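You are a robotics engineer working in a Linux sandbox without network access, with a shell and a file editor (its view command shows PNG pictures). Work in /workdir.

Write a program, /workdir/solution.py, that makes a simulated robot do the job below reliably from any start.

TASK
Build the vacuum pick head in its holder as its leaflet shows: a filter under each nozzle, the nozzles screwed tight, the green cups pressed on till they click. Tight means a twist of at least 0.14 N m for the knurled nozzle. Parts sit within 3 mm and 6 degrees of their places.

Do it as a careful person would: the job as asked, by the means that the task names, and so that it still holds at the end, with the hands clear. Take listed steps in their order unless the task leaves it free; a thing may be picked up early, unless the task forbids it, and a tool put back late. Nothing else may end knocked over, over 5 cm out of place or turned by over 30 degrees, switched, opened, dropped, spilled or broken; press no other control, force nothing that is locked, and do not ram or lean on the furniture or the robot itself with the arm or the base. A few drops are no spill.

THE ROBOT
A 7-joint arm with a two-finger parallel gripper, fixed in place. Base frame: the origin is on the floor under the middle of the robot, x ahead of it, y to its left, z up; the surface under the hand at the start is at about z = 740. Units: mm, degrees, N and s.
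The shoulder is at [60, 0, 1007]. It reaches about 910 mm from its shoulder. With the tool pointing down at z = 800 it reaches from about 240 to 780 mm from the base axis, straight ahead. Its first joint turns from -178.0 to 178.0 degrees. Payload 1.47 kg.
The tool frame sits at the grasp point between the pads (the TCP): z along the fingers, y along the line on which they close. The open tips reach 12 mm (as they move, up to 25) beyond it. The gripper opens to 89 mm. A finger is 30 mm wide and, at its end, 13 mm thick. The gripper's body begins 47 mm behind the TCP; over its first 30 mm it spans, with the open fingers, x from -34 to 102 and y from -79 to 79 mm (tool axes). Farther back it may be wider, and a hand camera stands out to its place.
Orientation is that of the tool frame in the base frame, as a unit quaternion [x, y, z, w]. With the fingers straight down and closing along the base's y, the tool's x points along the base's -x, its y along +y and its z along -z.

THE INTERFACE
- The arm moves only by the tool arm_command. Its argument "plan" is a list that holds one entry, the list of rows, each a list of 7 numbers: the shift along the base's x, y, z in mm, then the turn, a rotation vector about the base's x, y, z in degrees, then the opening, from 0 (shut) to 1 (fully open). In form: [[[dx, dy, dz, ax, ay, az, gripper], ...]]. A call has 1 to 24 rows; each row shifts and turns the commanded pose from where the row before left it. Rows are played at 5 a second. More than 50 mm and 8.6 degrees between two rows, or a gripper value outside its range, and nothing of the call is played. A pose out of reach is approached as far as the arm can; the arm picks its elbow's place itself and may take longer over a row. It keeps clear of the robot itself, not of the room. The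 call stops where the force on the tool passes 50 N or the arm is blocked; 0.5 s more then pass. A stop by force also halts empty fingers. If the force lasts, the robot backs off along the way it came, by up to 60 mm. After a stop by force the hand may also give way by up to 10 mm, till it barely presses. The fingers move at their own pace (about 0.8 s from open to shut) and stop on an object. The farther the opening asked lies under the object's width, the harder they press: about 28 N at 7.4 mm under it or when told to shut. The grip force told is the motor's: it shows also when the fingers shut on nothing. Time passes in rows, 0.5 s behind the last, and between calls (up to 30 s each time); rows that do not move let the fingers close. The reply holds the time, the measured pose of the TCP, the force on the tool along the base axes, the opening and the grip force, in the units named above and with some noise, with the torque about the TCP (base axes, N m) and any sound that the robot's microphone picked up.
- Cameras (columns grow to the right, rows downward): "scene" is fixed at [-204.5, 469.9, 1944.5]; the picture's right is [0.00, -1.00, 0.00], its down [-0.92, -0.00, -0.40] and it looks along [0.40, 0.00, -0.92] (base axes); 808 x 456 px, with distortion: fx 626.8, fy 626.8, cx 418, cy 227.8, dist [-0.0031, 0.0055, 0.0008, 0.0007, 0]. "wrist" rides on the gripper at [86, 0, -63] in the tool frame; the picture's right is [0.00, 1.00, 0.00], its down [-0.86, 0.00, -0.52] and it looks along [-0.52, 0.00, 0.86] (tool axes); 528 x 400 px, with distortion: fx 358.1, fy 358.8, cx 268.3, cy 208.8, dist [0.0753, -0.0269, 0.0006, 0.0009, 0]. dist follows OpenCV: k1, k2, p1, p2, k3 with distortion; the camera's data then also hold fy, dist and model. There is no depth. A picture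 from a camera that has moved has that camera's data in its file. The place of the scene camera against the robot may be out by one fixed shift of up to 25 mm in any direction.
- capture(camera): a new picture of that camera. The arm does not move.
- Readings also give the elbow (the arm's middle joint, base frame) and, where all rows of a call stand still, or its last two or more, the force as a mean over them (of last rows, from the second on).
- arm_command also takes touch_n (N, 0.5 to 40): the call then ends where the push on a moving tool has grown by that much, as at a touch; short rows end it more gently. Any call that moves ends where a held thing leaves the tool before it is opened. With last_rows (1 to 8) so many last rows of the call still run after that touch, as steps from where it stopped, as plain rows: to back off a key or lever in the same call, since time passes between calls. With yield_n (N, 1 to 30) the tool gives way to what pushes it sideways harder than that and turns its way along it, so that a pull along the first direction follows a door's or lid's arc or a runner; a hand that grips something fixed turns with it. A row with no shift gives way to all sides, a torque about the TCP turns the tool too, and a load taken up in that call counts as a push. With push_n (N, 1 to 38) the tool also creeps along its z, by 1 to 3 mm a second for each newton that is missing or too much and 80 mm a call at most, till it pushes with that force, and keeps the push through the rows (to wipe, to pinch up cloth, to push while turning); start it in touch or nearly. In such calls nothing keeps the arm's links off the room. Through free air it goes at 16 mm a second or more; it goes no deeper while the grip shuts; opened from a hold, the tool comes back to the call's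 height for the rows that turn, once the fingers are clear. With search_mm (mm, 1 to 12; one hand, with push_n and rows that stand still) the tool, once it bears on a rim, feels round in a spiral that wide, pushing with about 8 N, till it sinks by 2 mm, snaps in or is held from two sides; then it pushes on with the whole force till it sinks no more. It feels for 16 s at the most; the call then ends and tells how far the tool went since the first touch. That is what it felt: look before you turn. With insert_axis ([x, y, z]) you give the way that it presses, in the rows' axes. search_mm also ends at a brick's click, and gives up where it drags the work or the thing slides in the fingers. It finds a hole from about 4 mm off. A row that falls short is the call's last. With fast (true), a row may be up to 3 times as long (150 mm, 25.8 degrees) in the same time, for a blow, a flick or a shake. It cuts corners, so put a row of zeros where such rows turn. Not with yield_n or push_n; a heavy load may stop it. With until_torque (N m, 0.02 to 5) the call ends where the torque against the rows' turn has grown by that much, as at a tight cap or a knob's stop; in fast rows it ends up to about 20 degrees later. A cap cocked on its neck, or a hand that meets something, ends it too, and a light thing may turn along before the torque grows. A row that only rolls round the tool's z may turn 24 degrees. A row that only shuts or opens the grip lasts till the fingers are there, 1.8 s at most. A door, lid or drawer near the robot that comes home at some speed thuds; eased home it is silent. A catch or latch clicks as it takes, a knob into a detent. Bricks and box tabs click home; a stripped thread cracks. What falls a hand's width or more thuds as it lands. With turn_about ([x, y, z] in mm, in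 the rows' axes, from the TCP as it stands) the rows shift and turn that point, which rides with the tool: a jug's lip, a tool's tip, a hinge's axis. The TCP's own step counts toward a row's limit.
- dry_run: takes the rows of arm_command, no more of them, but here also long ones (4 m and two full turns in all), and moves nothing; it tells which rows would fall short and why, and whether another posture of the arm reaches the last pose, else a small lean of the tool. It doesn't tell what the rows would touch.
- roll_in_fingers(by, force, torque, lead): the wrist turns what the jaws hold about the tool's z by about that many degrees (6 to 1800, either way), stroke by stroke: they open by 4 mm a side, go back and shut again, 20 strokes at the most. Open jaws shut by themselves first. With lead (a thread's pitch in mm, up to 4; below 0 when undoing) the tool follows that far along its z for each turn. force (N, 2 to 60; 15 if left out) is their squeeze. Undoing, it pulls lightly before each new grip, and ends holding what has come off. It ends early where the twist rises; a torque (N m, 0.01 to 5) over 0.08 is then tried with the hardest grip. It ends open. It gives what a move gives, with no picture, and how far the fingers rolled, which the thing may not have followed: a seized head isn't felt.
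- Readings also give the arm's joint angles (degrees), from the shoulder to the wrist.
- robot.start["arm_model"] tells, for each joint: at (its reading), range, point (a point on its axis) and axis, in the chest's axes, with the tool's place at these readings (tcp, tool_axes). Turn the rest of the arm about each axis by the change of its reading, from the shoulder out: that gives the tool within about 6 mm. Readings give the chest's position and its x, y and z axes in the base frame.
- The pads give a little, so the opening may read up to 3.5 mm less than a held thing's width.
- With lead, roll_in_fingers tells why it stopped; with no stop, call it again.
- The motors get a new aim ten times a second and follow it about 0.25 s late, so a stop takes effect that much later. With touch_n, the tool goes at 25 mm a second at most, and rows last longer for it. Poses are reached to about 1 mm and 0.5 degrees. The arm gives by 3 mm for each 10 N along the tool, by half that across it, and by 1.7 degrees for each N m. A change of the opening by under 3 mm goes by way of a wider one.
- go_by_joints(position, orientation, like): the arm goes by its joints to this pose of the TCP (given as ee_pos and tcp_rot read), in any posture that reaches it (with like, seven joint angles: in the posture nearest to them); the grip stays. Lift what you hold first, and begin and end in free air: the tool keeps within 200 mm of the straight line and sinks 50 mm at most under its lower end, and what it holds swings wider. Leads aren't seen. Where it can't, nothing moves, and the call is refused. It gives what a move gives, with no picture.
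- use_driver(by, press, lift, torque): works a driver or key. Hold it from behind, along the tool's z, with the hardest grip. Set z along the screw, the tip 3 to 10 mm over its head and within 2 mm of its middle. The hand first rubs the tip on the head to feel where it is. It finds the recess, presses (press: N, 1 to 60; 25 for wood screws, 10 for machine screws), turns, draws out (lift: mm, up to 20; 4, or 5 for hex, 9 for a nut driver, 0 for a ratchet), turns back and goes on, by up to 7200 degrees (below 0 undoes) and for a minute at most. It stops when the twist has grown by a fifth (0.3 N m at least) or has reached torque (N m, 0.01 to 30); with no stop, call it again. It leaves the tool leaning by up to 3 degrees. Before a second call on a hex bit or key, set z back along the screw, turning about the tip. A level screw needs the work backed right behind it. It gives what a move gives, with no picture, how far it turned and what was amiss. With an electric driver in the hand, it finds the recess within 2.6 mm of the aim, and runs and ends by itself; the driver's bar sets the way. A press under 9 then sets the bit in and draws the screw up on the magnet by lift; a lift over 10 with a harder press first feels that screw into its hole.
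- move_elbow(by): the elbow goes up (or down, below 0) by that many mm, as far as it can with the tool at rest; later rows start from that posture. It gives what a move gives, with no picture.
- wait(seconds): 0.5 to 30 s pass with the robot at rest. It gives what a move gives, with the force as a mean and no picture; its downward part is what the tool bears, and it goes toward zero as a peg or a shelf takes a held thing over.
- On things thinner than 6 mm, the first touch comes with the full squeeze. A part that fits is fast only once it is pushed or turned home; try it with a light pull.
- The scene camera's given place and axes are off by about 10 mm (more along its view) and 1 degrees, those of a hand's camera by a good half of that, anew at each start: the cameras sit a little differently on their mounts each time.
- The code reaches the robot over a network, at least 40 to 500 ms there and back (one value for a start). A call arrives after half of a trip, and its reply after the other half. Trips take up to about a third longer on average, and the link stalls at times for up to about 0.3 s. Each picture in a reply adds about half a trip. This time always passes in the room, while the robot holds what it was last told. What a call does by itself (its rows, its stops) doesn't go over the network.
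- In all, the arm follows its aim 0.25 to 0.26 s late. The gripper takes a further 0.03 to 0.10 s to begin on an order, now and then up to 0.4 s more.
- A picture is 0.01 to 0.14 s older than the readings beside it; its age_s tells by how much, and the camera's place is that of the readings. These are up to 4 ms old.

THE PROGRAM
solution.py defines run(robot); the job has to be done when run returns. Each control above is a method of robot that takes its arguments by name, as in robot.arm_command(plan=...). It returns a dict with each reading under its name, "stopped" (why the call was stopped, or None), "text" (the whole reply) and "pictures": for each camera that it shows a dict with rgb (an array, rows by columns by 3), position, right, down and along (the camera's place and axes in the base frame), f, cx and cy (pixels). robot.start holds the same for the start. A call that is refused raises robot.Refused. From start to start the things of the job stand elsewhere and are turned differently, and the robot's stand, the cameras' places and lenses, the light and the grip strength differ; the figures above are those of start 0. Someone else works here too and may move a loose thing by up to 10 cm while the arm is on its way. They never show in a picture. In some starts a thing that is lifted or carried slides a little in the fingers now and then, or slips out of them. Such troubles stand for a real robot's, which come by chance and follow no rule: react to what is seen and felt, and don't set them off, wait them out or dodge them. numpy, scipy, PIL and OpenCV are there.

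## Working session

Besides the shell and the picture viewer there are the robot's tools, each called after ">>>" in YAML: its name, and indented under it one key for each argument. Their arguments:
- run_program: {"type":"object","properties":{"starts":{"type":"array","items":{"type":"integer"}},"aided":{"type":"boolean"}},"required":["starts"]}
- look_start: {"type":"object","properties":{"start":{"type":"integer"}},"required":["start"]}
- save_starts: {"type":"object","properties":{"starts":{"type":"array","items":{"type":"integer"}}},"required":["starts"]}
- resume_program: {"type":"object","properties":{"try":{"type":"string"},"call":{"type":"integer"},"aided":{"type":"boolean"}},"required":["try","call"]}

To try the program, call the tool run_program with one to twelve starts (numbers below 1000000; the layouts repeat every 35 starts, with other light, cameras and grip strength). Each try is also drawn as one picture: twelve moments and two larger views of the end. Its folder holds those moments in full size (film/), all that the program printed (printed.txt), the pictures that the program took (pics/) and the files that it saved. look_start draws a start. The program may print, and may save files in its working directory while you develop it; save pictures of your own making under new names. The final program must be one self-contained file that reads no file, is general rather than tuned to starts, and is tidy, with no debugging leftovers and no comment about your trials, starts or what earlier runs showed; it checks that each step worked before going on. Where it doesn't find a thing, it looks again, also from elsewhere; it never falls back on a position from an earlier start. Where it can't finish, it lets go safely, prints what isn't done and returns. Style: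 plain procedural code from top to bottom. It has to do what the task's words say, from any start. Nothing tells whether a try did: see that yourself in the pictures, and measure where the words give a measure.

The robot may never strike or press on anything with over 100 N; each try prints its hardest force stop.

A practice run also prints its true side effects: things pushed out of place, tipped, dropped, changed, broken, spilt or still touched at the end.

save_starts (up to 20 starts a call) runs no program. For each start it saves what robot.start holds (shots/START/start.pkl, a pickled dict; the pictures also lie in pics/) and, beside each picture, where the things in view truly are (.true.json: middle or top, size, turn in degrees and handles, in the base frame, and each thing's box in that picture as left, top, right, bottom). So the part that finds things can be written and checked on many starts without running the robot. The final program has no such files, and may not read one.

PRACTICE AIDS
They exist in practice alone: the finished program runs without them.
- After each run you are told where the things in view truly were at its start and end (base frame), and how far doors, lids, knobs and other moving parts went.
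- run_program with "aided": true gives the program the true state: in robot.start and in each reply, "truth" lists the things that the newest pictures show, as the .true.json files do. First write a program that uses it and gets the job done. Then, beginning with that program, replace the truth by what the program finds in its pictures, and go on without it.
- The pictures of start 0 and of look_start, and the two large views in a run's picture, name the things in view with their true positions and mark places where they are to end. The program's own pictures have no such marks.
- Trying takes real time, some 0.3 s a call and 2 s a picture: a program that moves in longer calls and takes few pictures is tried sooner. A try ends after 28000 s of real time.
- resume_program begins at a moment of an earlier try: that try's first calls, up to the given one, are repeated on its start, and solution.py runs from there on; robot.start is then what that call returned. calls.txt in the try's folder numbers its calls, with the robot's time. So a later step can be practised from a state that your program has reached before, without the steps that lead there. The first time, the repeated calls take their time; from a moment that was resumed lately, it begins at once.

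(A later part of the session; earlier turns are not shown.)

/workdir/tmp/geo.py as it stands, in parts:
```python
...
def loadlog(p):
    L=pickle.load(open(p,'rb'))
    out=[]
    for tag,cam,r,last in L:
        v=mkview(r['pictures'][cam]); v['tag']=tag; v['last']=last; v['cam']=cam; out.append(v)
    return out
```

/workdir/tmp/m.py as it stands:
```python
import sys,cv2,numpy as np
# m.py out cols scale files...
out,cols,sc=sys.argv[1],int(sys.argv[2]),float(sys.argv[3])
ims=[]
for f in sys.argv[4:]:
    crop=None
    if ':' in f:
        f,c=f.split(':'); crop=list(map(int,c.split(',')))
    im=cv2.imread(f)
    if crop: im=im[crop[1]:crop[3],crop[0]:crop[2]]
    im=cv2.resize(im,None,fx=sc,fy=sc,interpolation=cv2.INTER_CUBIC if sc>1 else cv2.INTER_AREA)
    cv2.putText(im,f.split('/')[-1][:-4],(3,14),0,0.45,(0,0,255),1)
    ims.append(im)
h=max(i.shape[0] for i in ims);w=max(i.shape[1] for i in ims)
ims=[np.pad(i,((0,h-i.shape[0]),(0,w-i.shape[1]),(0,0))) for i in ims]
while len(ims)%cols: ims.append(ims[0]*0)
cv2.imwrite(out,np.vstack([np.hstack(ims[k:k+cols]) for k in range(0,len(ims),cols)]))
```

>>> run_program:
  starts: [10,20,21,22,23,24,26,27,31,32,33,12]

```text
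start 10: the program ran to its end; ended at 33 s after 22 calls; force stops 0; side effects: none; picture: runs/013_start10/film.png
truly, at the start (base frame, mm): pick head body middle [544.0, 21.0, 769.0], turned 126.0 degrees; bronze filter middle [395.0, 247.0, 752.0], turned -168.0 degrees; bronze filter middle [594.0, 301.0, 752.0], turned -46.0 degrees; bronze filter middle [590.0, 403.0, 752.0], turned 100.0 degrees; knurled nozzle middle [648.0, 245.0, 764.0], turned 49.0 degrees; suction cup middle [673.0, 195.0, 753.0], turned 31.0 degrees; knurled nozzle middle [337.0, 219.0, 764.0], turned -51.0 degrees; suction cup middle [455.0, 125.0, 753.0], turned 66.0 degrees; knurled nozzle middle [618.0, 334.0, 764.0], turned -43.0 degrees; suction cup middle [670.0, 150.0, 753.0], turned -17.0 degrees; pick head leaflet middle [727.0, 444.0, 873.0], turned -45.0 degrees
truly, at the end (base frame, mm): pick head body middle [544.0, 21.0, 769.0], turned 126.0 degrees; bronze filter middle [395.0, 247.0, 752.0], turned -168.0 degrees; bronze filter middle [594.0, 301.0, 752.0], turned -46.0 degrees; bronze filter middle [590.0, 403.0, 752.0], turned 100.0 degrees; knurled nozzle middle [648.0, 245.0, 764.0], turned 49.0 degrees; suction cup middle [673.0, 195.0, 753.0], turned 31.0 degrees; knurled nozzle middle [337.0, 219.0, 764.0], turned -51.0 degrees; suction cup middle [455.0, 125.0, 753.0], turned 66.0 degrees; knurled nozzle middle [618.0, 334.0, 764.0], turned -43.0 degrees; suction cup middle [670.0, 150.0, 753.0], turned -17.0 degrees; pick head leaflet middle [727.0, 444.0, 873.0], turned -45.0 degrees

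start 20: the program ran to its end; ended at 29 s after 23 calls; force stops 0; side effects: none; picture: runs/013_start20/film.png
truly, at the start (base frame, mm): pick head body middle [510.0, 121.0, 769.0], turned -45.0 degrees; bronze filter middle [602.0, 296.0, 752.0], turned -104.0 degrees; bronze filter middle [570.0, 373.0, 752.0], turned -120.0 degrees; bronze filter middle [398.0, 280.0, 752.0], turned -22.0 degrees; knurled nozzle middle [491.0, 29.0, 764.0], turned 153.0 degrees; suction cup middle [582.0, -51.0, 753.0], turned -70.0 degrees; knurled nozzle middle [668.0, 272.0, 764.0], turned -128.0 degrees; suction cup middle [695.0, 181.0, 753.0], turned -14.0 degrees; knurled nozzle middle [422.0, 228.0, 764.0], turned 9.0 degrees; suction cup middle [754.0, 201.0, 753.0], turned -137.0 degrees
truly, at the end (base frame, mm): pick head body middle [510.0, 121.0, 769.0], turned -45.0 degrees; bronze filter middle [602.0, 296.0, 752.0], turned -104.0 degrees; bronze filter middle [570.0, 373.0, 752.0], turned -120.0 degrees; bronze filter middle [398.0, 280.0, 752.0], turned -22.0 degrees; knurled nozzle middle [491.0, 29.0, 764.0], turned 153.0 degrees; suction cup middle [582.0, -51.0, 753.0], turned -70.0 degrees; knurled nozzle middle [668.0, 272.0, 764.0], turned -128.0 degrees; suction cup middle [695.0, 181.0, 753.0], turned -14.0 degrees; knurled nozzle middle [422.0, 228.0, 764.0], turned 9.0 degrees; suction cup middle [754.0, 201.0, 753.0], turned -137.0 degrees; pick head leaflet middle [709.0, 450.0, 873.0], turned -46.0 degrees
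[  55.  -18.  -36.  119.  -11.   76. -156.] -> [  19.  -15.   -4.  120.   -1.   75. -165.] [ 0.  0. -0.] 2.1 None

start 21: the program ran to its end; ended at 30 s after 23 calls; force stops 0; side effects: none; picture: runs/013_start21/film.png
truly, at the start (base frame, mm): pick head body middle [178.0, 520.0, 769.0], turned -116.0 degrees; bronze filter middle [302.0, 679.0, 752.0], turned 10.0 degrees; bronze filter middle [93.0, 568.0, 752.0], turned -121.0 degrees; bronze filter middle [180.0, 754.0, 752.0], turned -147.0 degrees; knurled nozzle middle [471.0, 460.0, 764.0], turned 43.0 degrees; suction cup middle [261.0, 430.0, 753.0], turned -122.0 degrees; knurled nozzle middle [314.0, 300.0, 764.0], turned 13.0 degrees; suction cup middle [367.0, 611.0, 753.0], turned 144.0 degrees; knurled nozzle middle [269.0, 350.0, 764.0], turned -86.0 degrees; suction cup middle [380.0, 378.0, 753.0], turned 62.0 degrees
truly, at the end (base frame, mm): pick head body middle [178.0, 520.0, 769.0], turned -116.0 degrees; bronze filter middle [302.0, 679.0, 752.0], turned 10.0 degrees; bronze filter middle [93.0, 568.0, 752.0], turned -121.0 degrees; bronze filter middle [180.0, 754.0, 752.0], turned -147.0 degrees; knurled nozzle middle [471.0, 460.0, 764.0], turned 43.0 degrees; suction cup middle [261.0, 430.0, 753.0], turned -122.0 degrees; knurled nozzle middle [314.0, 300.0, 764.0], turned 13.0 degrees; suction cup middle [367.0, 611.0, 753.0], turned 144.0 degrees; knurled nozzle middle [269.0, 350.0, 764.0], turned -86.0 degrees; suction cup middle [380.0, 378.0, 753.0], turned 62.0 degrees; pick head leaflet middle [515.0, 727.0, 873.0], turned -45.0 degrees
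[ 61.  33. -40.  71.  21.  84.  59.] -> [39. 28. -6. 71.  3. 81. 69.] [0. 0. 0.] 1.8 None

start 22: the program ran to its end; ended at 30 s after 23 calls; force stops 0; side effects: none; picture: runs/013_start22/film.png
truly, at the start (base frame, mm): pick head body middle [386.0, 168.0, 769.0], turned 74.0 degrees; bronze filter middle [513.0, 382.0, 752.0], turned 172.0 degrees; bronze filter middle [555.0, 291.0, 752.0], turned 64.0 degrees; bronze filter middle [601.0, 268.0, 752.0], turned 141.0 degrees; knurled nozzle middle [743.0, -43.0, 764.0], turned -55.0 degrees; suction cup middle [545.0, -15.0, 753.0], turned -147.0 degrees; knurled nozzle middle [461.0, 22.0, 764.0], turned -85.0 degrees; suction cup middle [663.0, 73.0, 753.0], turned 168.0 degrees; knurled nozzle middle [603.0, -4.0, 764.0], turned -180.0 degrees; suction cup middle [485.0, 81.0, 753.0], turned 35.0 degrees
truly, at the end (base frame, mm): pick head body middle [386.0, 168.0, 769.0], turned 74.0 degrees; bronze filter middle [513.0, 382.0, 752.0], turned 172.0 degrees; bronze filter middle [555.0, 291.0, 752.0], turned 64.0 degrees; bronze filter middle [601.0, 268.0, 752.0], turned 141.0 degrees; knurled nozzle middle [743.0, -43.0, 764.0], turned -55.0 degrees; suction cup middle [545.0, -15.0, 753.0], turned -147.0 degrees; knurled nozzle middle [461.0, 22.0, 764.0], turned -85.0 degrees; suction cup middle [663.0, 73.0, 753.0], turned 168.0 degrees; knurled nozzle middle [603.0, -4.0, 764.0], turned -180.0 degrees; suction cup middle [485.0, 81.0, 753.0], turned 35.0 degrees; pick head leaflet middle [729.0, 360.0, 873.0], turned -45.0 degrees; yellow hose plug middle [202.0, 454.0, 747.0], turned -135.0 degrees
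[-24.  21.  42.  90. -19.  61. -13.] -> [  8.  16.   3.  90.  -3.  59. -23.] [ 0. -0. -0.] 1.9 None

start 23: the program ran to its end; ended at 28 s after 23 calls; force stops 0; side effects: none; picture: runs/013_start23/film.png
truly, at the start (base frame, mm): pick head body middle [132.0, 590.0, 769.0], turned -88.0 degrees; bronze filter middle [457.0, 468.0, 752.0], turned 161.0 degrees; bronze filter middle [352.0, 443.0, 752.0], turned -165.0 degrees; bronze filter middle [255.0, 561.0, 752.0], turned 121.0 degrees; knurled nozzle middle [341.0, 373.0, 764.0], turned 25.0 degrees; suction cup middle [272.0, 508.0, 753.0], turned 176.0 degrees; knurled nozzle middle [496.0, 303.0, 764.0], turned -171.0 degrees; suction cup middle [399.0, 387.0, 753.0], turned -4.0 degrees; knurled nozzle middle [341.0, 696.0, 764.0], turned -147.0 degrees; suction cup middle [502.0, 576.0, 753.0], turned -139.0 degrees
truly, at the end (base frame, mm): pick head body middle [132.0, 590.0, 769.0], turned -88.0 degrees; bronze filter middle [457.0, 468.0, 752.0], turned 161.0 degrees; bronze filter middle [352.0, 443.0, 752.0], turned -165.0 degrees; bronze filter middle [255.0, 561.0, 752.0], turned 121.0 degrees; knurled nozzle middle [341.0, 373.0, 764.0], turned 25.0 degrees; suction cup middle [272.0, 508.0, 753.0], turned 176.0 degrees; knurled nozzle middle [496.0, 303.0, 764.0], turned -171.0 degrees; suction cup middle [399.0, 387.0, 753.0], turned -4.0 degrees; knurled nozzle middle [341.0, 696.0, 764.0], turned -147.0 degrees; suction cup middle [502.0, 576.0, 753.0], turned -139.0 degrees; pick head leaflet middle [538.0, 735.0, 873.0], turned -43.0 degrees
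[ 95.  16. -38. 107.  18.  36.   4.] -> [ 58.  12.   2. 108.   1.  34.  15.] [-0. -0.  0.] 1.7 None

start 24: the program ran to its end; ended at 31 s after 23 calls; force stops 0; side effects: none; picture: runs/013_start24/film.png
truly, at the start (base frame, mm): pick head body middle [159.0, 702.0, 769.0], turned 51.0 degrees; bronze filter middle [247.0, 430.0, 752.0], turned -127.0 degrees; bronze filter middle [392.0, 528.0, 752.0], turned -5.0 degrees; bronze filter middle [191.0, 408.0, 752.0], turned -85.0 degrees; knurled nozzle middle [503.0, 226.0, 764.0], turned -109.0 degrees; suction cup middle [329.0, 228.0, 753.0], turned 51.0 degrees; knurled nozzle middle [456.0, 494.0, 764.0], turned -68.0 degrees; suction cup middle [555.0, 280.0, 753.0], turned -89.0 degrees; knurled nozzle middle [505.0, 384.0, 764.0], turned 30.0 degrees; suction cup middle [354.0, 585.0, 753.0], turned 142.0 degrees
truly, at the end (base frame, mm): pick head body middle [159.0, 702.0, 769.0], turned 51.0 degrees; bronze filter middle [247.0, 430.0, 752.0], turned -127.0 degrees; bronze filter middle [392.0, 528.0, 752.0], turned -5.0 degrees; bronze filter middle [191.0, 408.0, 752.0], turned -85.0 degrees; knurled nozzle middle [503.0, 226.0, 764.0], turned -109.0 degrees; suction cup middle [329.0, 228.0, 753.0], turned 51.0 degrees; knurled nozzle middle [456.0, 494.0, 764.0], turned -68.0 degrees; suction cup middle [555.0, 280.0, 753.0], turned -89.0 degrees; knurled nozzle middle [505.0, 384.0, 764.0], turned 30.0 degrees; suction cup middle [354.0, 585.0, 753.0], turned 142.0 degrees; pick head leaflet middle [502.0, 646.0, 873.0], turned -47.0 degrees
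[ 60.  17. -38.  91.  10.  76.  56.] -> [33. 14. -5. 91.  1. 75. 63.] [-0.  0.  0.] 2.1 None

start 26: the program ran to its end; ended at 31 s after 23 calls; force stops 0; side effects: none; picture: runs/013_start26/film.png
truly, at the start (base frame, mm): pick head body middle [118.0, 583.0, 769.0], turned 74.0 degrees; bronze filter middle [284.0, 311.0, 752.0], turned -92.0 degrees; bronze filter middle [118.0, 401.0, 752.0], turned 52.0 degrees; bronze filter middle [224.0, 658.0, 752.0], turned -169.0 degrees; knurled nozzle middle [385.0, 134.0, 764.0], turned 7.0 degrees; suction cup middle [421.0, 280.0, 753.0], turned -70.0 degrees; knurled nozzle middle [171.0, 384.0, 764.0], turned 0.0 degrees; suction cup middle [285.0, 485.0, 763.0], turned 171.0 degrees; knurled nozzle middle [354.0, 237.0, 764.0], turned 161.0 degrees; suction cup middle [406.0, 388.0, 753.0], turned -102.0 degrees; pick head leaflet middle [502.0, 523.0, 873.0], turned -48.0 degrees
truly, at the end (base frame, mm): pick head body middle [118.0, 583.0, 769.0], turned 74.0 degrees; bronze filter middle [284.0, 311.0, 752.0], turned -92.0 degrees; bronze filter middle [118.0, 401.0, 752.0], turned 52.0 degrees; bronze filter middle [224.0, 658.0, 752.0], turned -169.0 degrees; knurled nozzle middle [385.0, 134.0, 764.0], turned 7.0 degrees; suction cup middle [421.0, 280.0, 753.0], turned -70.0 degrees; knurled nozzle middle [171.0, 384.0, 764.0], turned 0.0 degrees; suction cup middle [285.0, 485.0, 763.0], turned 171.0 degrees; knurled nozzle middle [354.0, 237.0, 764.0], turned 161.0 degrees; suction cup middle [406.0, 388.0, 753.0], turned -102.0 degrees; pick head leaflet middle [502.0, 523.0, 873.0], turned -48.0 degrees
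[ 65.  17. -46.  93.  12.  76.  52.] -> [28. 12. -3. 93.  1. 75. 60.] [-0.  0.  0.] 2.1 None

start 27: the program ran to its end; ended at 31 s after 22 calls; force stops 0; side effects: none; picture: runs/013_start27/film.png
truly, at the start (base frame, mm): pick head body middle [289.0, 354.0, 769.0], turned -36.0 degrees; bronze filter middle [216.0, 309.0, 752.0], turned -87.0 degrees; bronze filter middle [125.0, 648.0, 752.0], turned 56.0 degrees; bronze filter middle [351.0, 555.0, 752.0], turned 38.0 degrees; knurled nozzle middle [436.0, 190.0, 764.0], turned 120.0 degrees; suction cup middle [439.0, 349.0, 751.0], turned 71.0 degrees; knurled nozzle middle [146.0, 441.0, 764.0], turned 98.0 degrees; suction cup middle [189.0, 478.0, 753.0], turned 7.0 degrees; knurled nozzle middle [518.0, 420.0, 764.0], turned -164.0 degrees; suction cup middle [386.0, 220.0, 753.0], turned 169.0 degrees
truly, at the end (base frame, mm): pick head body middle [289.0, 354.0, 769.0], turned -36.0 degrees; bronze filter middle [216.0, 309.0, 752.0], turned -87.0 degrees; bronze filter middle [125.0, 648.0, 752.0], turned 56.0 degrees; bronze filter middle [351.0, 555.0, 752.0], turned 38.0 degrees; knurled nozzle middle [436.0, 190.0, 764.0], turned 120.0 degrees; suction cup middle [439.0, 349.0, 751.0], turned 71.0 degrees; knurled nozzle middle [146.0, 441.0, 764.0], turned 98.0 degrees; suction cup middle [189.0, 478.0, 753.0], turned 7.0 degrees; knurled nozzle middle [518.0, 420.0, 764.0], turned -164.0 degrees; suction cup middle [386.0, 220.0, 753.0], turned 169.0 degrees; pick head leaflet middle [514.0, 629.0, 873.0], turned -43.0 degrees

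start 31: the program ran to its end; ended at 32 s after 23 calls; force stops 0; side effects: none; picture: runs/013_start31/film.png
truly, at the start (base frame, mm): pick head body middle [140.0, 668.0, 769.0], turned 72.0 degrees; bronze filter middle [307.0, 457.0, 752.0], turned 41.0 degrees; bronze filter middle [261.0, 412.0, 752.0], turned -147.0 degrees; bronze filter middle [356.0, 370.0, 752.0], turned -168.0 degrees; knurled nozzle middle [503.0, 556.0, 764.0], turned 37.0 degrees; suction cup middle [416.0, 639.0, 753.0], turned 63.0 degrees; knurled nozzle middle [515.0, 256.0, 764.0], turned 22.0 degrees; suction cup middle [612.0, 510.0, 753.0], turned 32.0 degrees; knurled nozzle middle [376.0, 302.0, 764.0], turned 134.0 degrees; suction cup middle [344.0, 467.0, 753.0], turned -114.0 degrees
truly, at the end (base frame, mm): pick head body middle [140.0, 668.0, 769.0], turned 72.0 degrees; bronze filter middle [307.0, 457.0, 752.0], turned 41.0 degrees; bronze filter middle [261.0, 412.0, 752.0], turned -147.0 degrees; bronze filter middle [356.0, 370.0, 752.0], turned -168.0 degrees; knurled nozzle middle [503.0, 556.0, 764.0], turned 37.0 degrees; suction cup middle [416.0, 639.0, 753.0], turned 63.0 degrees; suction cup middle [612.0, 510.0, 753.0], turned 32.0 degrees; knurled nozzle middle [376.0, 302.0, 764.0], turned 134.0 degrees; suction cup middle [344.0, 467.0, 753.0], turned -114.0 degrees; pick head leaflet middle [631.0, 675.0, 873.0], turned -45.0 degrees
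[ 48.  47. -37.  46.  28.  88.  54.] -> [33. 44. -3. 46.  3. 85. 63.] [ 0. -1. -0.] 2.0 None

start 32: the program ran to its end; ended at 26 s after 22 calls; force stops 0; side effects: none; picture: runs/013_start32/film.png
truly, at the start (base frame, mm): pick head body middle [61.0, 530.0, 769.0], turned -117.0 degrees; bronze filter middle [396.0, 410.0, 752.0], turned 103.0 degrees; bronze filter middle [405.0, 592.0, 752.0], turned -168.0 degrees; bronze filter middle [232.0, 568.0, 752.0], turned -125.0 degrees; knurled nozzle middle [208.0, 619.0, 764.0], turned -84.0 degrees; suction cup middle [576.0, 626.0, 753.0], turned 85.0 degrees; knurled nozzle middle [498.0, 395.0, 764.0], turned 152.0 degrees; suction cup middle [561.0, 376.0, 753.0], turned -46.0 degrees; knurled nozzle middle [255.0, 324.0, 764.0], turned -50.0 degrees; suction cup middle [280.0, 606.0, 753.0], turned 163.0 degrees
truly, at the end (base frame, mm): pick head body middle [61.0, 530.0, 769.0], turned -117.0 degrees; bronze filter middle [396.0, 410.0, 752.0], turned 103.0 degrees; bronze filter middle [405.0, 592.0, 752.0], turned -168.0 degrees; bronze filter middle [232.0, 568.0, 752.0], turned -125.0 degrees; knurled nozzle middle [208.0, 619.0, 764.0], turned -84.0 degrees; suction cup middle [576.0, 626.0, 753.0], turned 85.0 degrees; knurled nozzle middle [255.0, 324.0, 764.0], turned -50.0 degrees; suction cup middle [280.0, 606.0, 753.0], turned 163.0 degrees; pick head leaflet middle [303.0, 769.0, 873.0], turned 1.0 degrees

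start 33: the program ran to its end; ended at 35 s after 23 calls; force stops 0; side effects: none; picture: runs/013_start33/film.png
truly, at the start (base frame, mm): pick head body middle [531.0, 522.0, 769.0], turned 95.0 degrees; bronze filter middle [427.0, 679.0, 752.0], turned 32.0 degrees; bronze filter middle [187.0, 563.0, 752.0], turned 39.0 degrees; bronze filter middle [420.0, 413.0, 752.0], turned -142.0 degrees; knurled nozzle middle [450.0, 326.0, 764.0], turned -174.0 degrees; suction cup middle [385.0, 350.0, 753.0], turned -136.0 degrees; knurled nozzle middle [551.0, 386.0, 764.0], turned 70.0 degrees; suction cup middle [731.0, 411.0, 753.0], turned -22.0 degrees; knurled nozzle middle [666.0, 329.0, 764.0], turned -106.0 degrees; suction cup middle [406.0, 277.0, 753.0], turned -12.0 degrees
truly, at the end (base frame, mm): pick head body middle [531.0, 522.0, 769.0], turned 95.0 degrees; bronze filter middle [427.0, 679.0, 752.0], turned 32.0 degrees; bronze filter middle [187.0, 563.0, 752.0], turned 39.0 degrees; bronze filter middle [420.0, 413.0, 752.0], turned -142.0 degrees; knurled nozzle middle [551.0, 386.0, 764.0], turned 70.0 degrees; suction cup middle [731.0, 411.0, 753.0], turned -22.0 degrees; knurled nozzle middle [666.0, 329.0, 764.0], turned -106.0 degrees; pick head leaflet middle [621.0, 692.0, 873.0], turned -45.0 degrees
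[ 50.  40. -41.  60.  27.  83.  50.] -> [26. 34.  2. 62. -0. 79. 62.] [ 0. -0. -0.] 2.5 None

start 12: the program ran to its end; ended at 31 s after 24 calls; force stops 0; side effects: none; picture: runs/013_start12/film.png
truly, at the start (base frame, mm): pick head body middle [461.0, 257.0, 769.0], turned -112.0 degrees; bronze filter middle [691.0, 315.0, 752.0], turned -19.0 degrees; bronze filter middle [701.0, 86.0, 752.0], turned -47.0 degrees; bronze filter middle [310.0, 361.0, 752.0], turned -162.0 degrees; knurled nozzle middle [740.0, -6.0, 764.0], turned 35.0 degrees; suction cup middle [540.0, 127.0, 753.0], turned -125.0 degrees; knurled nozzle middle [642.0, 16.0, 764.0], turned 153.0 degrees; suction cup middle [694.0, 187.0, 763.0], turned 141.0 degrees; knurled nozzle middle [570.0, 470.0, 764.0], turned 34.0 degrees; suction cup middle [768.0, 192.0, 753.0], turned -65.0 degrees
truly, at the end (base frame, mm): pick head body middle [461.0, 257.0, 769.0], turned -112.0 degrees; bronze filter middle [691.0, 315.0, 752.0], turned -19.0 degrees; bronze filter middle [701.0, 86.0, 752.0], turned -47.0 degrees; knurled nozzle middle [740.0, -6.0, 764.0], turned 35.0 degrees; suction cup middle [540.0, 127.0, 753.0], turned -125.0 degrees; knurled nozzle middle [642.0, 16.0, 764.0], turned 153.0 degrees; suction cup middle [694.0, 187.0, 763.0], turned 141.0 degrees; knurled nozzle middle [570.0, 470.0, 764.0], turned 34.0 degrees; suction cup middle [768.0, 192.0, 753.0], turned -65.0 degrees; pick head leaflet middle [843.0, 395.0, 873.0], turned -45.0 degrees
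[  85.  -42.  -60.  121.  -36.   85. -144.] -> [  37.  -18.  -28.  123.   -9.   73. -167.] [0. 0. 0.] 2.4 None
[ 28.  40. -44.  64.  32.  72.  23.] -> [ 6. 33. -7. 66.  6. 66. 34.] [-0. -0.  0.] 1.9 None
```

```bash
cd /workdir; cat > tmp/logs.py <<'E'
import glob,json,re,cv2,numpy as np,pickle
def pic(f):
    d=json.load(open(f[:-4]+'.json')); d['rgb']=cv2.imread(f)[:,:,::-1].copy(); return d
RUNS={}
for r in sorted(glob.glob('/workdir/runs/01[0-3]_start*')): RUNS[int(r.split('start')[1])]=r
def wrist(run): return [pic(f) for f in sorted(glob.glob(run+'/pics/*wrist.png'))]
def scene(run): return pic(run+'/pics/000_scene.png')
def truth(s):
    th={}
    for cam in('scene','wrist'):
        for t in json.load(open(f'/workdir/shots/{s%35}/pics/000_{cam}.true.json'))['things']: th[tuple(t['centre'])]=t
    return list(th.values())
E
python3 - <<'E'
import sys; sys.path.insert(0,'/workdir/tmp')
from logs import *
ims=[]
for s,r in sorted(RUNS.items()):
    im=cv2.resize(wrist(r)[6]['rgb'][:,:,::-1],None,fx=.6,fy=.6,interpolation=cv2.INTER_AREA); cv2.putText(im,str(s),(3,18),0,.6,(0,0,255),2); ims.append(im)
while len(ims)%6: ims.append(ims[0]*0)
cv2.imwrite('/workdir/tmp/a.png',np.vstack([np.hstack(ims[k:k+6]) for k in range(0,len(ims),6)]))
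E
```

```text
(no output)
```

View /workdir/tmp/a.png

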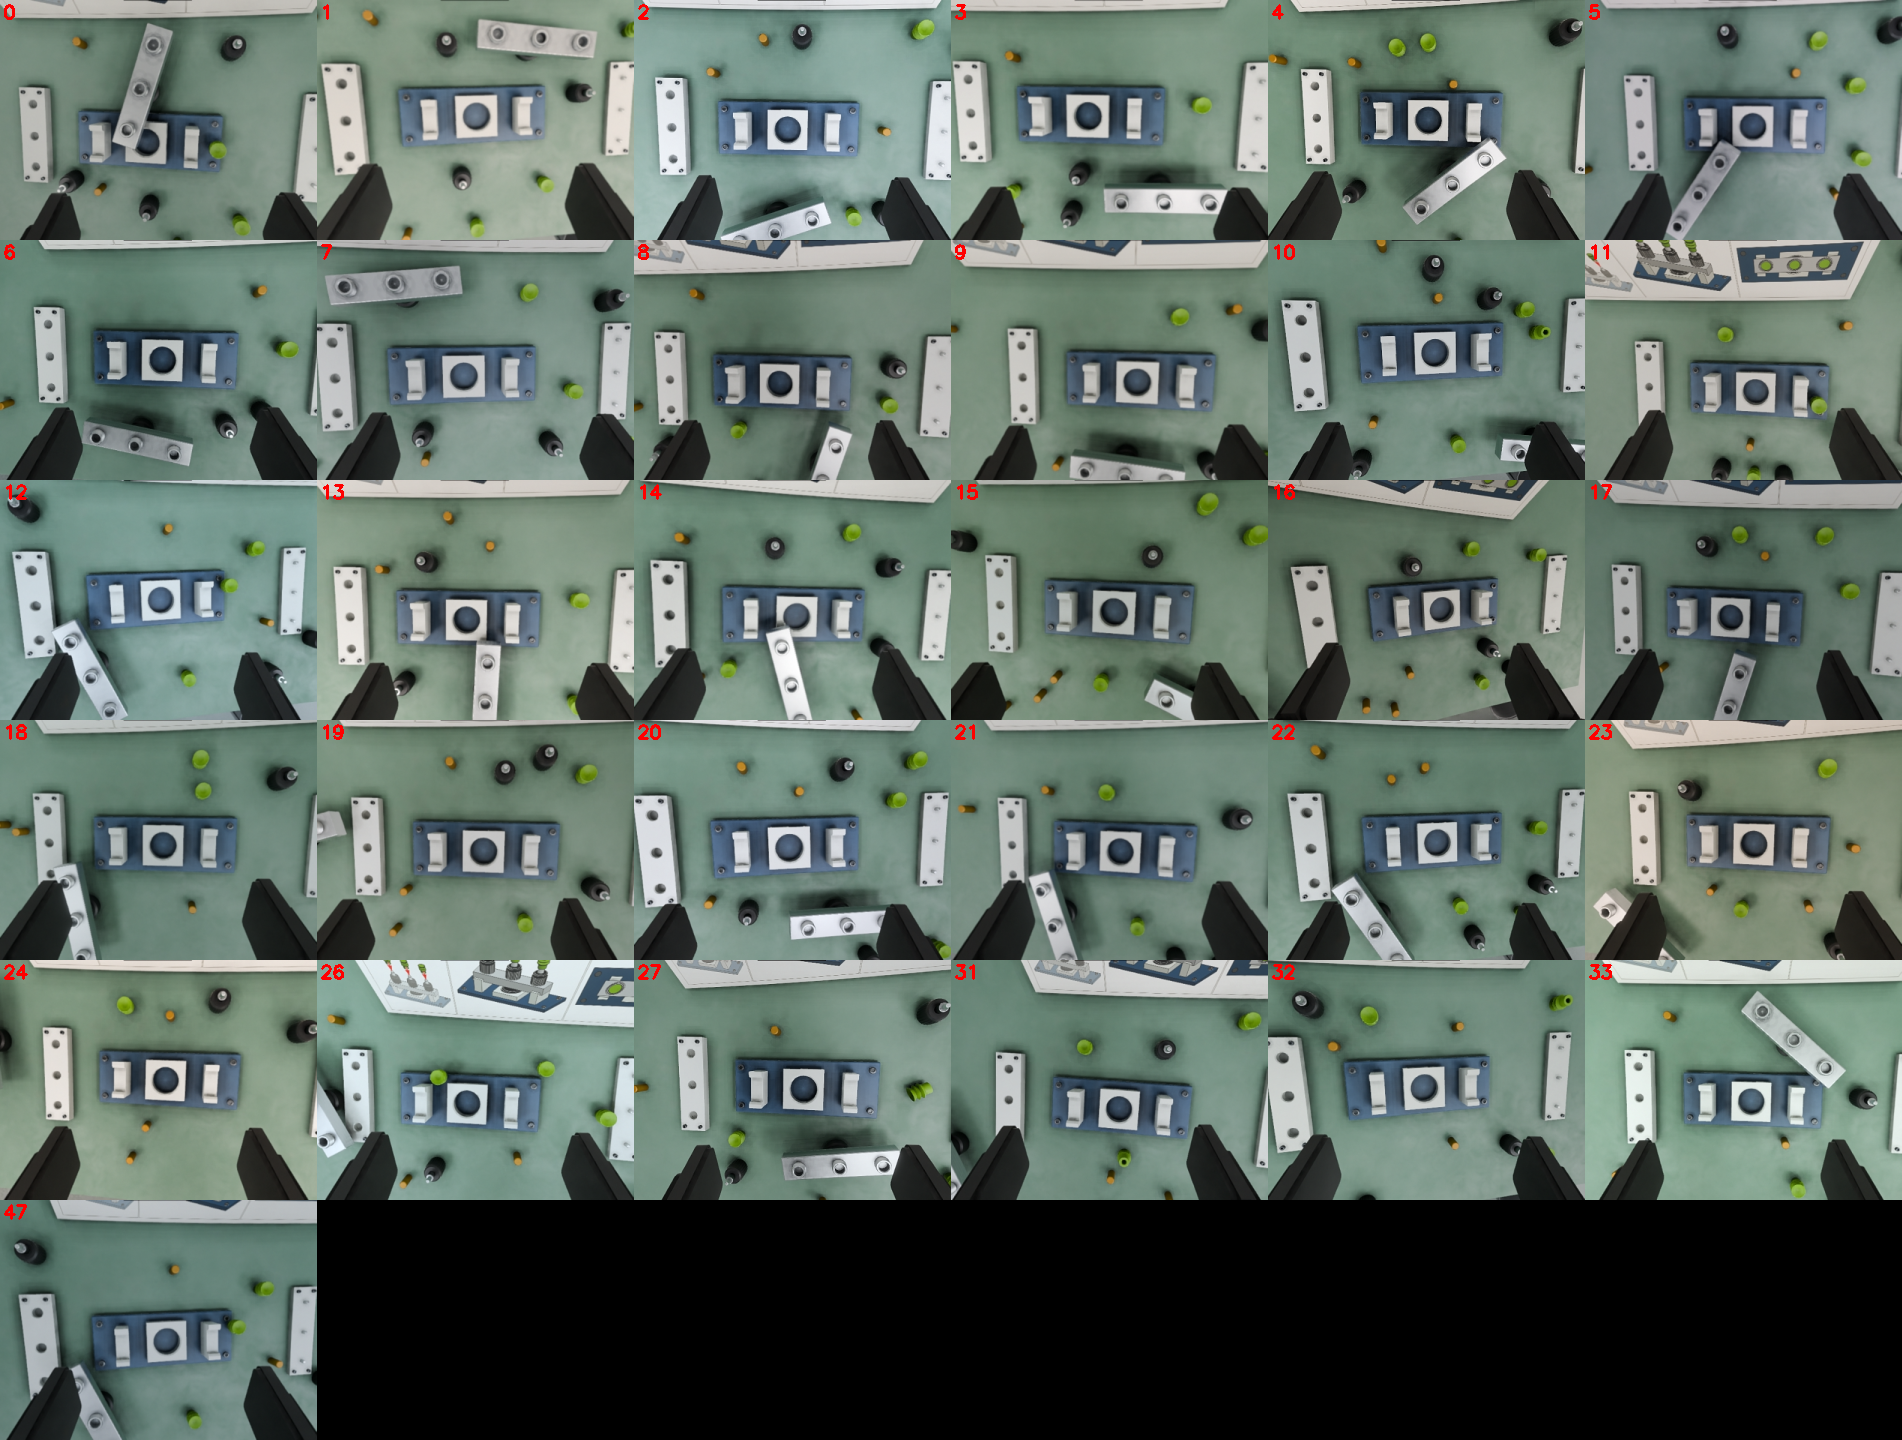

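```bash
cd /workdir; python3 - <<'E'
import sys; sys.path.insert(0,'tmp')
from logs import *
from scipy.spatial.transform import Rotation as Rot
np.set_printoptions(suppress=True,precision=2,linewidth=200)
for i in range(0,35,2):
    d=pickle.load(open(f'shots/{i}/start.pkl','rb')); w=d['pictures']['wrist']; R=Rot.from_quat(d['tcp_rot']).as_matrix()
    s=''
    if i in RUNS:
        B=[]
        for p in wrist(RUNS[i]):
            im=p['rgb'][::4,::4].reshape(-1,3).astype(float); g=im[(im[:,1]>im[:,0]*1.06)&(im[:,1]>im[:,2]*1.02)&(im[:,2]>im[:,1]*.6)&(im[:,1]>60)]
            B.append(np.median(g,0))
        B=np.array(B); s=f'bench {np.median(B,0)} G {B[:,1].min()}..{B[:,1].max()} sd r/g {np.std(B[:,0]/B[:,1]):.3f} b/g {np.std(B[:,2]/B[:,1]):.3f}'
    print(i,R.T@(np.array(w['position'])-d['ee_pos']),R.T@w['along'],R.T@w['right'],w['f'],w['rgb'].shape[:2],w['dist'][:2],s)
E
ls runs/006_start10/pics runs/007_start10/pics runs/008_start10/pics | grep png | tr '\n' ' '
```

```text
0 [ 85.7  -0.4 -63.1] [-0.52  0.    0.86] [ 0.  1. -0.] 358.1 (400, 528) [ 0.08 -0.03] bench [113.5 134.  120.5] G 126.0..147.0 sd r/g 0.007 b/g 0.006
2 [ 86.4  -0.5 -63.1] [-0.52 -0.    0.86] [-0.  1.  0.] 358.1 (400, 528) [ 0.08 -0.03] bench [119.5 147.  139. ] G 136.0..161.0 sd r/g 0.008 b/g 0.005
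4 [ 85.6   -0.53 -63.1 ] [-0.52  0.    0.86] [ 0.  1. -0.] 358.1 (400, 528) [ 0.08 -0.03] bench [109.5 134.  115. ] G 116.0..165.0 sd r/g 0.018 b/g 0.013
6 [ 85.8  -0.5 -62.8] [-0.52 -0.    0.86] [-0.  1. -0.] 358.1 (400, 528) [ 0.08 -0.03] bench [ 99.5 127.  114. ] G 115.0..165.0 sd r/g 0.017 b/g 0.008
8 [ 86.3  -0.6 -63.2] [-0.52  0.    0.86] [-0.  1. -0.] 358.1 (400, 528) [ 0.08 -0.03] bench [ 99.  121.  105.5] G 110.0..151.0 sd r/g 0.013 b/g 0.009
10 [ 86.4  -0.4 -63.1] [-0.52  0.    0.86] [ 0.  1. -0.] 358.1 (400, 528) [ 0.08 -0.03] bench [100.5 125.  111.5] G 112.0..141.0 sd r/g 0.011 b/g 0.008
12 [ 86.3   0.4 -63.1] [-0.52 -0.    0.86] [-0.  1. -0.] 358.1 (400, 528) [ 0.08 -0.03] bench [129. 163. 155.] G 140.0..175.0 sd r/g 0.011 b/g 0.006
14 [ 85.9   0.6 -63.1] [-0.52  0.    0.86] [ 0.  1. -0.] 358.1 (400, 528) [ 0.08 -0.03] bench [120.  147.5 131. ] G 136.0..175.0 sd r/g 0.015 b/g 0.009
16 [ 86.6   0.6 -63.2] [-0.52  0.    0.86] [0. 1. 0.] 358.1 (400, 528) [ 0.08 -0.03] bench [107.  128.5 110. ] G 114.0..140.0 sd r/g 0.012 b/g 0.010
18 [ 86.6  -0.2 -62.7] [-0.52 -0.    0.86] [-0.  1.  0.] 358.1 (400, 528) [ 0.08 -0.03] bench [114.  143.5 129. ] G 130.0..168.0 sd r/g 0.012 b/g 0.008
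20 [ 85.8   0.4 -63.3] [-0.52  0.    0.86] [-0.  1. -0.] 358.1 (400, 528) [ 0.08 -0.03] bench [114.  141.5 129. ] G 122.0..170.0 sd r/g 0.014 b/g 0.008
22 [ 86.4  -0.7 -63.1] [-0.52  0.    0.86] [ 0.  1. -0.] 358.1 (400, 528) [ 0.08 -0.03] bench [111.5 139.5 123.5] G 122.0..150.0 sd r/g 0.019 b/g 0.015
24 [ 86.2   0.7 -63.2] [-0.52 -0.    0.86] [-0.  1. -0.] 358.1 (400, 528) [ 0.08 -0.03] bench [113.5 134.5 113.5] G 121.0..148.0 sd r/g 0.011 b/g 0.009
26 [ 85.3  -0.7 -63. ] [-0.52  0.    0.86] [0. 1. 0.] 358.1 (400, 528) [ 0.08 -0.03] bench [117.  146.5 135. ] G 132.0..166.0 sd r/g 0.011 b/g 0.008
28 [ 87.   -0.5 -63.1] [-0.52 -0.    0.86] [-0.  1.  0.] 358.1 (400, 528) [ 0.08 -0.03] 
30 [ 86.9   0.2 -63.3] [-0.52 -0.    0.86] [0. 1. 0.] 358.1 (400, 528) [ 0.08 -0.03] 
32 [ 85.7  -0.3 -63.2] [-0.52 -0.    0.86] [-0.  1.  0.] 358.1 (400, 528) [ 0.08 -0.03] bench [113.5 139.5 126. ] G 129.0..148.0 sd r/g 0.014 b/g 0.008
34 [ 86.4  -0.8 -63.2] [-0.52  0.    0.86] [ 0.  1. -0.] 358.1 (400, 528) [ 0.08 -0.03] 
000_scene.png 000_wrist.png 070_wrist.png 074_wrist.png 078_wrist.png 081_wrist.png 088_wrist.png 090_wrist.png 094_wrist.png 101_wrist.png 109_wrist.png 113_wrist.png 116_wrist.png 119_wrist.png 126_wrist.png 135_wrist.png 139_wrist.png 142_wrist.png 145_wrist.png 148_wrist.png 150_wrist.png 153_wrist.png 155_wrist.png 158_wrist.png 224_wrist.png 228_wrist.png 234_wrist.png 237_wrist.png 259_wrist.png 262_wrist.png 
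```

```bash
cd /workdir; python3 - <<'E'
import sys; sys.path.insert(0,'tmp')
from geo import *
np.set_printoptions(suppress=True,precision=2,linewidth=200)
for v in loadlog('runs/005_start10/log.pkl')[::3]:
    d=v['last']; R=Rot.from_quat(d['tcp_rot']).as_matrix(); print(R.T@(v['pos']-d['ee_pos']),end=' ')
E
cd runs/006_start10/pics; python3 ../../../tmp/m.py ../../../tmp/a.png 4 0.9 074_wrist.png 081_wrist.png 090_wrist.png 094_wrist.png 101_wrist.png 113_wrist.png 116_wrist.png 135_wrist.png 142_wrist.png 145_wrist.png ../../008_start10/pics/237_wrist.png ../../008_start10/pics/262_wrist.png || ls . ../../008_start10/pics ../../007_start10/pics
```

```text
[ 86.42  -0.74 -62.8 ] [ 85.74   0.22 -62.97] [ 86.36   0.35 -63.44] [ 86.72  -0.3  -63.12] [ 86.4    0.43 -62.73] [ 86.27  -1.08 -62.8 ] [ 85.3    0.12 -63.47] [ 87.17  -0.01 -63.56] [ 86.68   0.46 -63.06] [ 86.68   0.46 -63.16] .:
000_scene.json
000_scene.png
000_wrist.json
000_wrist.png
070_wrist.json
070_wrist.png
074_wrist.json
074_wrist.png
078_wrist.json
078_wrist.png
081_wrist.json
081_wrist.png
088_wrist.json
088_wrist.png

../../007_start10/pics:
090_wrist.json
090_wrist.png
094_wrist.json
094_wrist.png
101_wrist.json
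101_wrist.png
109_wrist.json
109_wrist.png
113_wrist.json
113_wrist.png
116_wrist.json
116_wrist.png
119_wrist.json
119_wrist.png
126_wrist.json
126_wrist.png
135_wrist.json
135_wrist.png
139_wrist.json
139_wrist.png
142_wrist.json
142_wrist.png
145_wrist.json
145_wrist.png
148_wrist.json
148_wrist.png

../../008_start10/pics:
150_wrist.json
150_wrist.png
153_wrist.json
153_wrist.png
155_wrist.json
155_wrist.png
158_wrist.json
158_wrist.png
224_wrist.json
224_wrist.png
228_wrist.json
228_wrist.png
234_wrist.json
234_wrist.png
237_wrist.json
237_wrist.png
259_wrist.json
259_wrist.png
262_wrist.json
262_wrist.png[ WARN:0@0.048] global loadsave.cpp:275 findDecoder imread_('090_wrist.png'): can't open/read file: check file path/integrity
Traceback (most recent call last):
  File "/workdir/runs/006_start10/pics/../../../tmp/m.py", line 11, in <module>
    im=cv2.resize(im,None,fx=sc,fy=sc,interpolation=cv2.INTER_CUBIC if sc>1 else cv2.INTER_AREA)
cv2.error: OpenCV(4.12.0) /io/opencv/modules/imgproc/src/resize.cpp:4208: error: (-215:Assertion failed) !ssize.empty() in function 'resize'
```

```bash
cd /workdir; python3 - <<'E'
import sys; sys.path.insert(0,'tmp')
from geo import *
np.set_printoptions(suppress=True,precision=2,linewidth=200)
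M=np.array([[0,1,0],[-0.8558,0,-0.5173],[-0.5173,0,0.8558]])
for r in('006','007','008'):
  for v in loadlog(f'runs/{r}_start10/log.pkl'):
    if v['cam']!='wrist': continue
    d=v['last']; R=Rot.from_quat(d['tcp_rot']).as_matrix(); Rc=v['A'].T@M
    print(r,v['tag'][:14].ljust(14),np.array(d['ee_pos']),'yaw %4.0f'%np.degrees(np.arctan2(-R[1,0],-R[0,0])),v['pos']-Rc@[86,0,-63]-d['ee_pos'],Rot.from_matrix(Rc@R.T).as_rotvec(degrees=True))
E
cd runs; python3 ../tmp/m.py ../tmp/a.png 4 0.9 006_start10/pics/{074,081}_wrist.png 007_start10/pics/{090,094,101,113,116,135,142,145}_wrist.png 008_start10/pics/{237,262}_wrist.png
```

```text
006                [542.8  21.  858. ] yaw  -54 [-0.13 -0.34 -0.17] [ 0.14  0.14 -0.04]
006                [543.6  21.5 793.3] yaw  -54 [ 0.1  -0.43  0.04] [0.14 0.13 0.02]
006                [542.6  20.9 857.8] yaw  -54 [1.27 0.02 1.16] [ 0.18 -0.09  0.03]
006                [534.3 250.  858.9] yaw  -45 [-0.73  0.99 -0.16] [0.1  0.12 0.06]
006                [532.1 250.2 898.8] yaw  -45 [0.22 0.05 0.25] [0.15 0.06 0.05]
007 pre            [395.8 247.2 820.5] yaw -135 [ 0.04 -0.42 -0.74] [ 0.13 -0.01  0.  ]
007 held           [394.5 247.4 779.6] yaw -135 [-0.02 -0.22 -0.37] [0.08 0.07 0.  ]
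007 over           [533.  250.1 850.3] yaw -135 [ 0.09 -0.25  0.35] [0.21 0.01 0.02]
007                [533.4 250.7 837.4] yaw -135 [ 0.08 -0.52  0.03] [0.07 0.06 0.  ]
007                [532.5 251.3 890.6] yaw -135 [ 0.57 -0.7   0.82] [ 0.09  0.07 -0.  ]
007 pre            [336.6 219.8 829.4] yaw -135 [-0.35 -0.17 -0.1 ] [ 0.14 -0.11  0.02]
007 held           [337.  218.8 772.2] yaw -135 [-0.03 -0.54 -0.15] [0.06 0.07 0.11]
007 over           [533.8 251.3 859.3] yaw -135 [ 0.03 -0.2   0.05] [0.13 0.08 0.09]
007                [533.6 250.9 834.4] yaw -135 [ 0.03 -0.23  0.28] [0.1  0.08 0.1 ]
007                [532.1 250.6 833.8] yaw   45 [-0.26 -0.49  0.12] [0.12 0.09 0.03]
007                [533.3 250.8 833.4] yaw   45 [-0.35 -0.65  0.06] [0.07 0.08 0.13]
007                [533.3 251.  833.2] yaw   45 [-0.22 -0.59 -0.05] [0.02 0.03 0.11]
008                [534.1 251.  828.7] yaw  106 [ 0.06 -0.83  0.17] [ 0.14  0.03 -0.  ]
008                [534.  249.8 929.8] yaw  106 [-0.04 -0.73  0.67] [0.06 0.07 0.03]
008                [533.6 250.2 930.2] yaw -135 [ 0.13 -0.18 -0.07] [0.15 0.14 0.04]
008 pre            [456.2 122.4 819. ] yaw -135 [ 0.19 -0.19  0.38] [0.21 0.08 0.05]
008 held           [457.7 121.4 776.4] yaw -135 [ 0.22 -0.13  0.09] [ 0.06  0.11 -0.01]
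008 over           [532.9 251.9 889.1] yaw -135 [ 0.15 -0.74  0.26] [0.21 0.03 0.  ]
008                [534.3 251.5 881.7] yaw -135 [-0.05 -0.47 -0.1 ] [ 0.11  0.04 -0.02]
008                [533.8 250.9 873.5] yaw -135 [-0.16 -0.27  0.21] [ 0.14  0.09 -0.02]
008                [533.  250.5 929.2] yaw -135 [ 0.28 -0.02  0.63] [ 0.14  0.01 -0.03]
```

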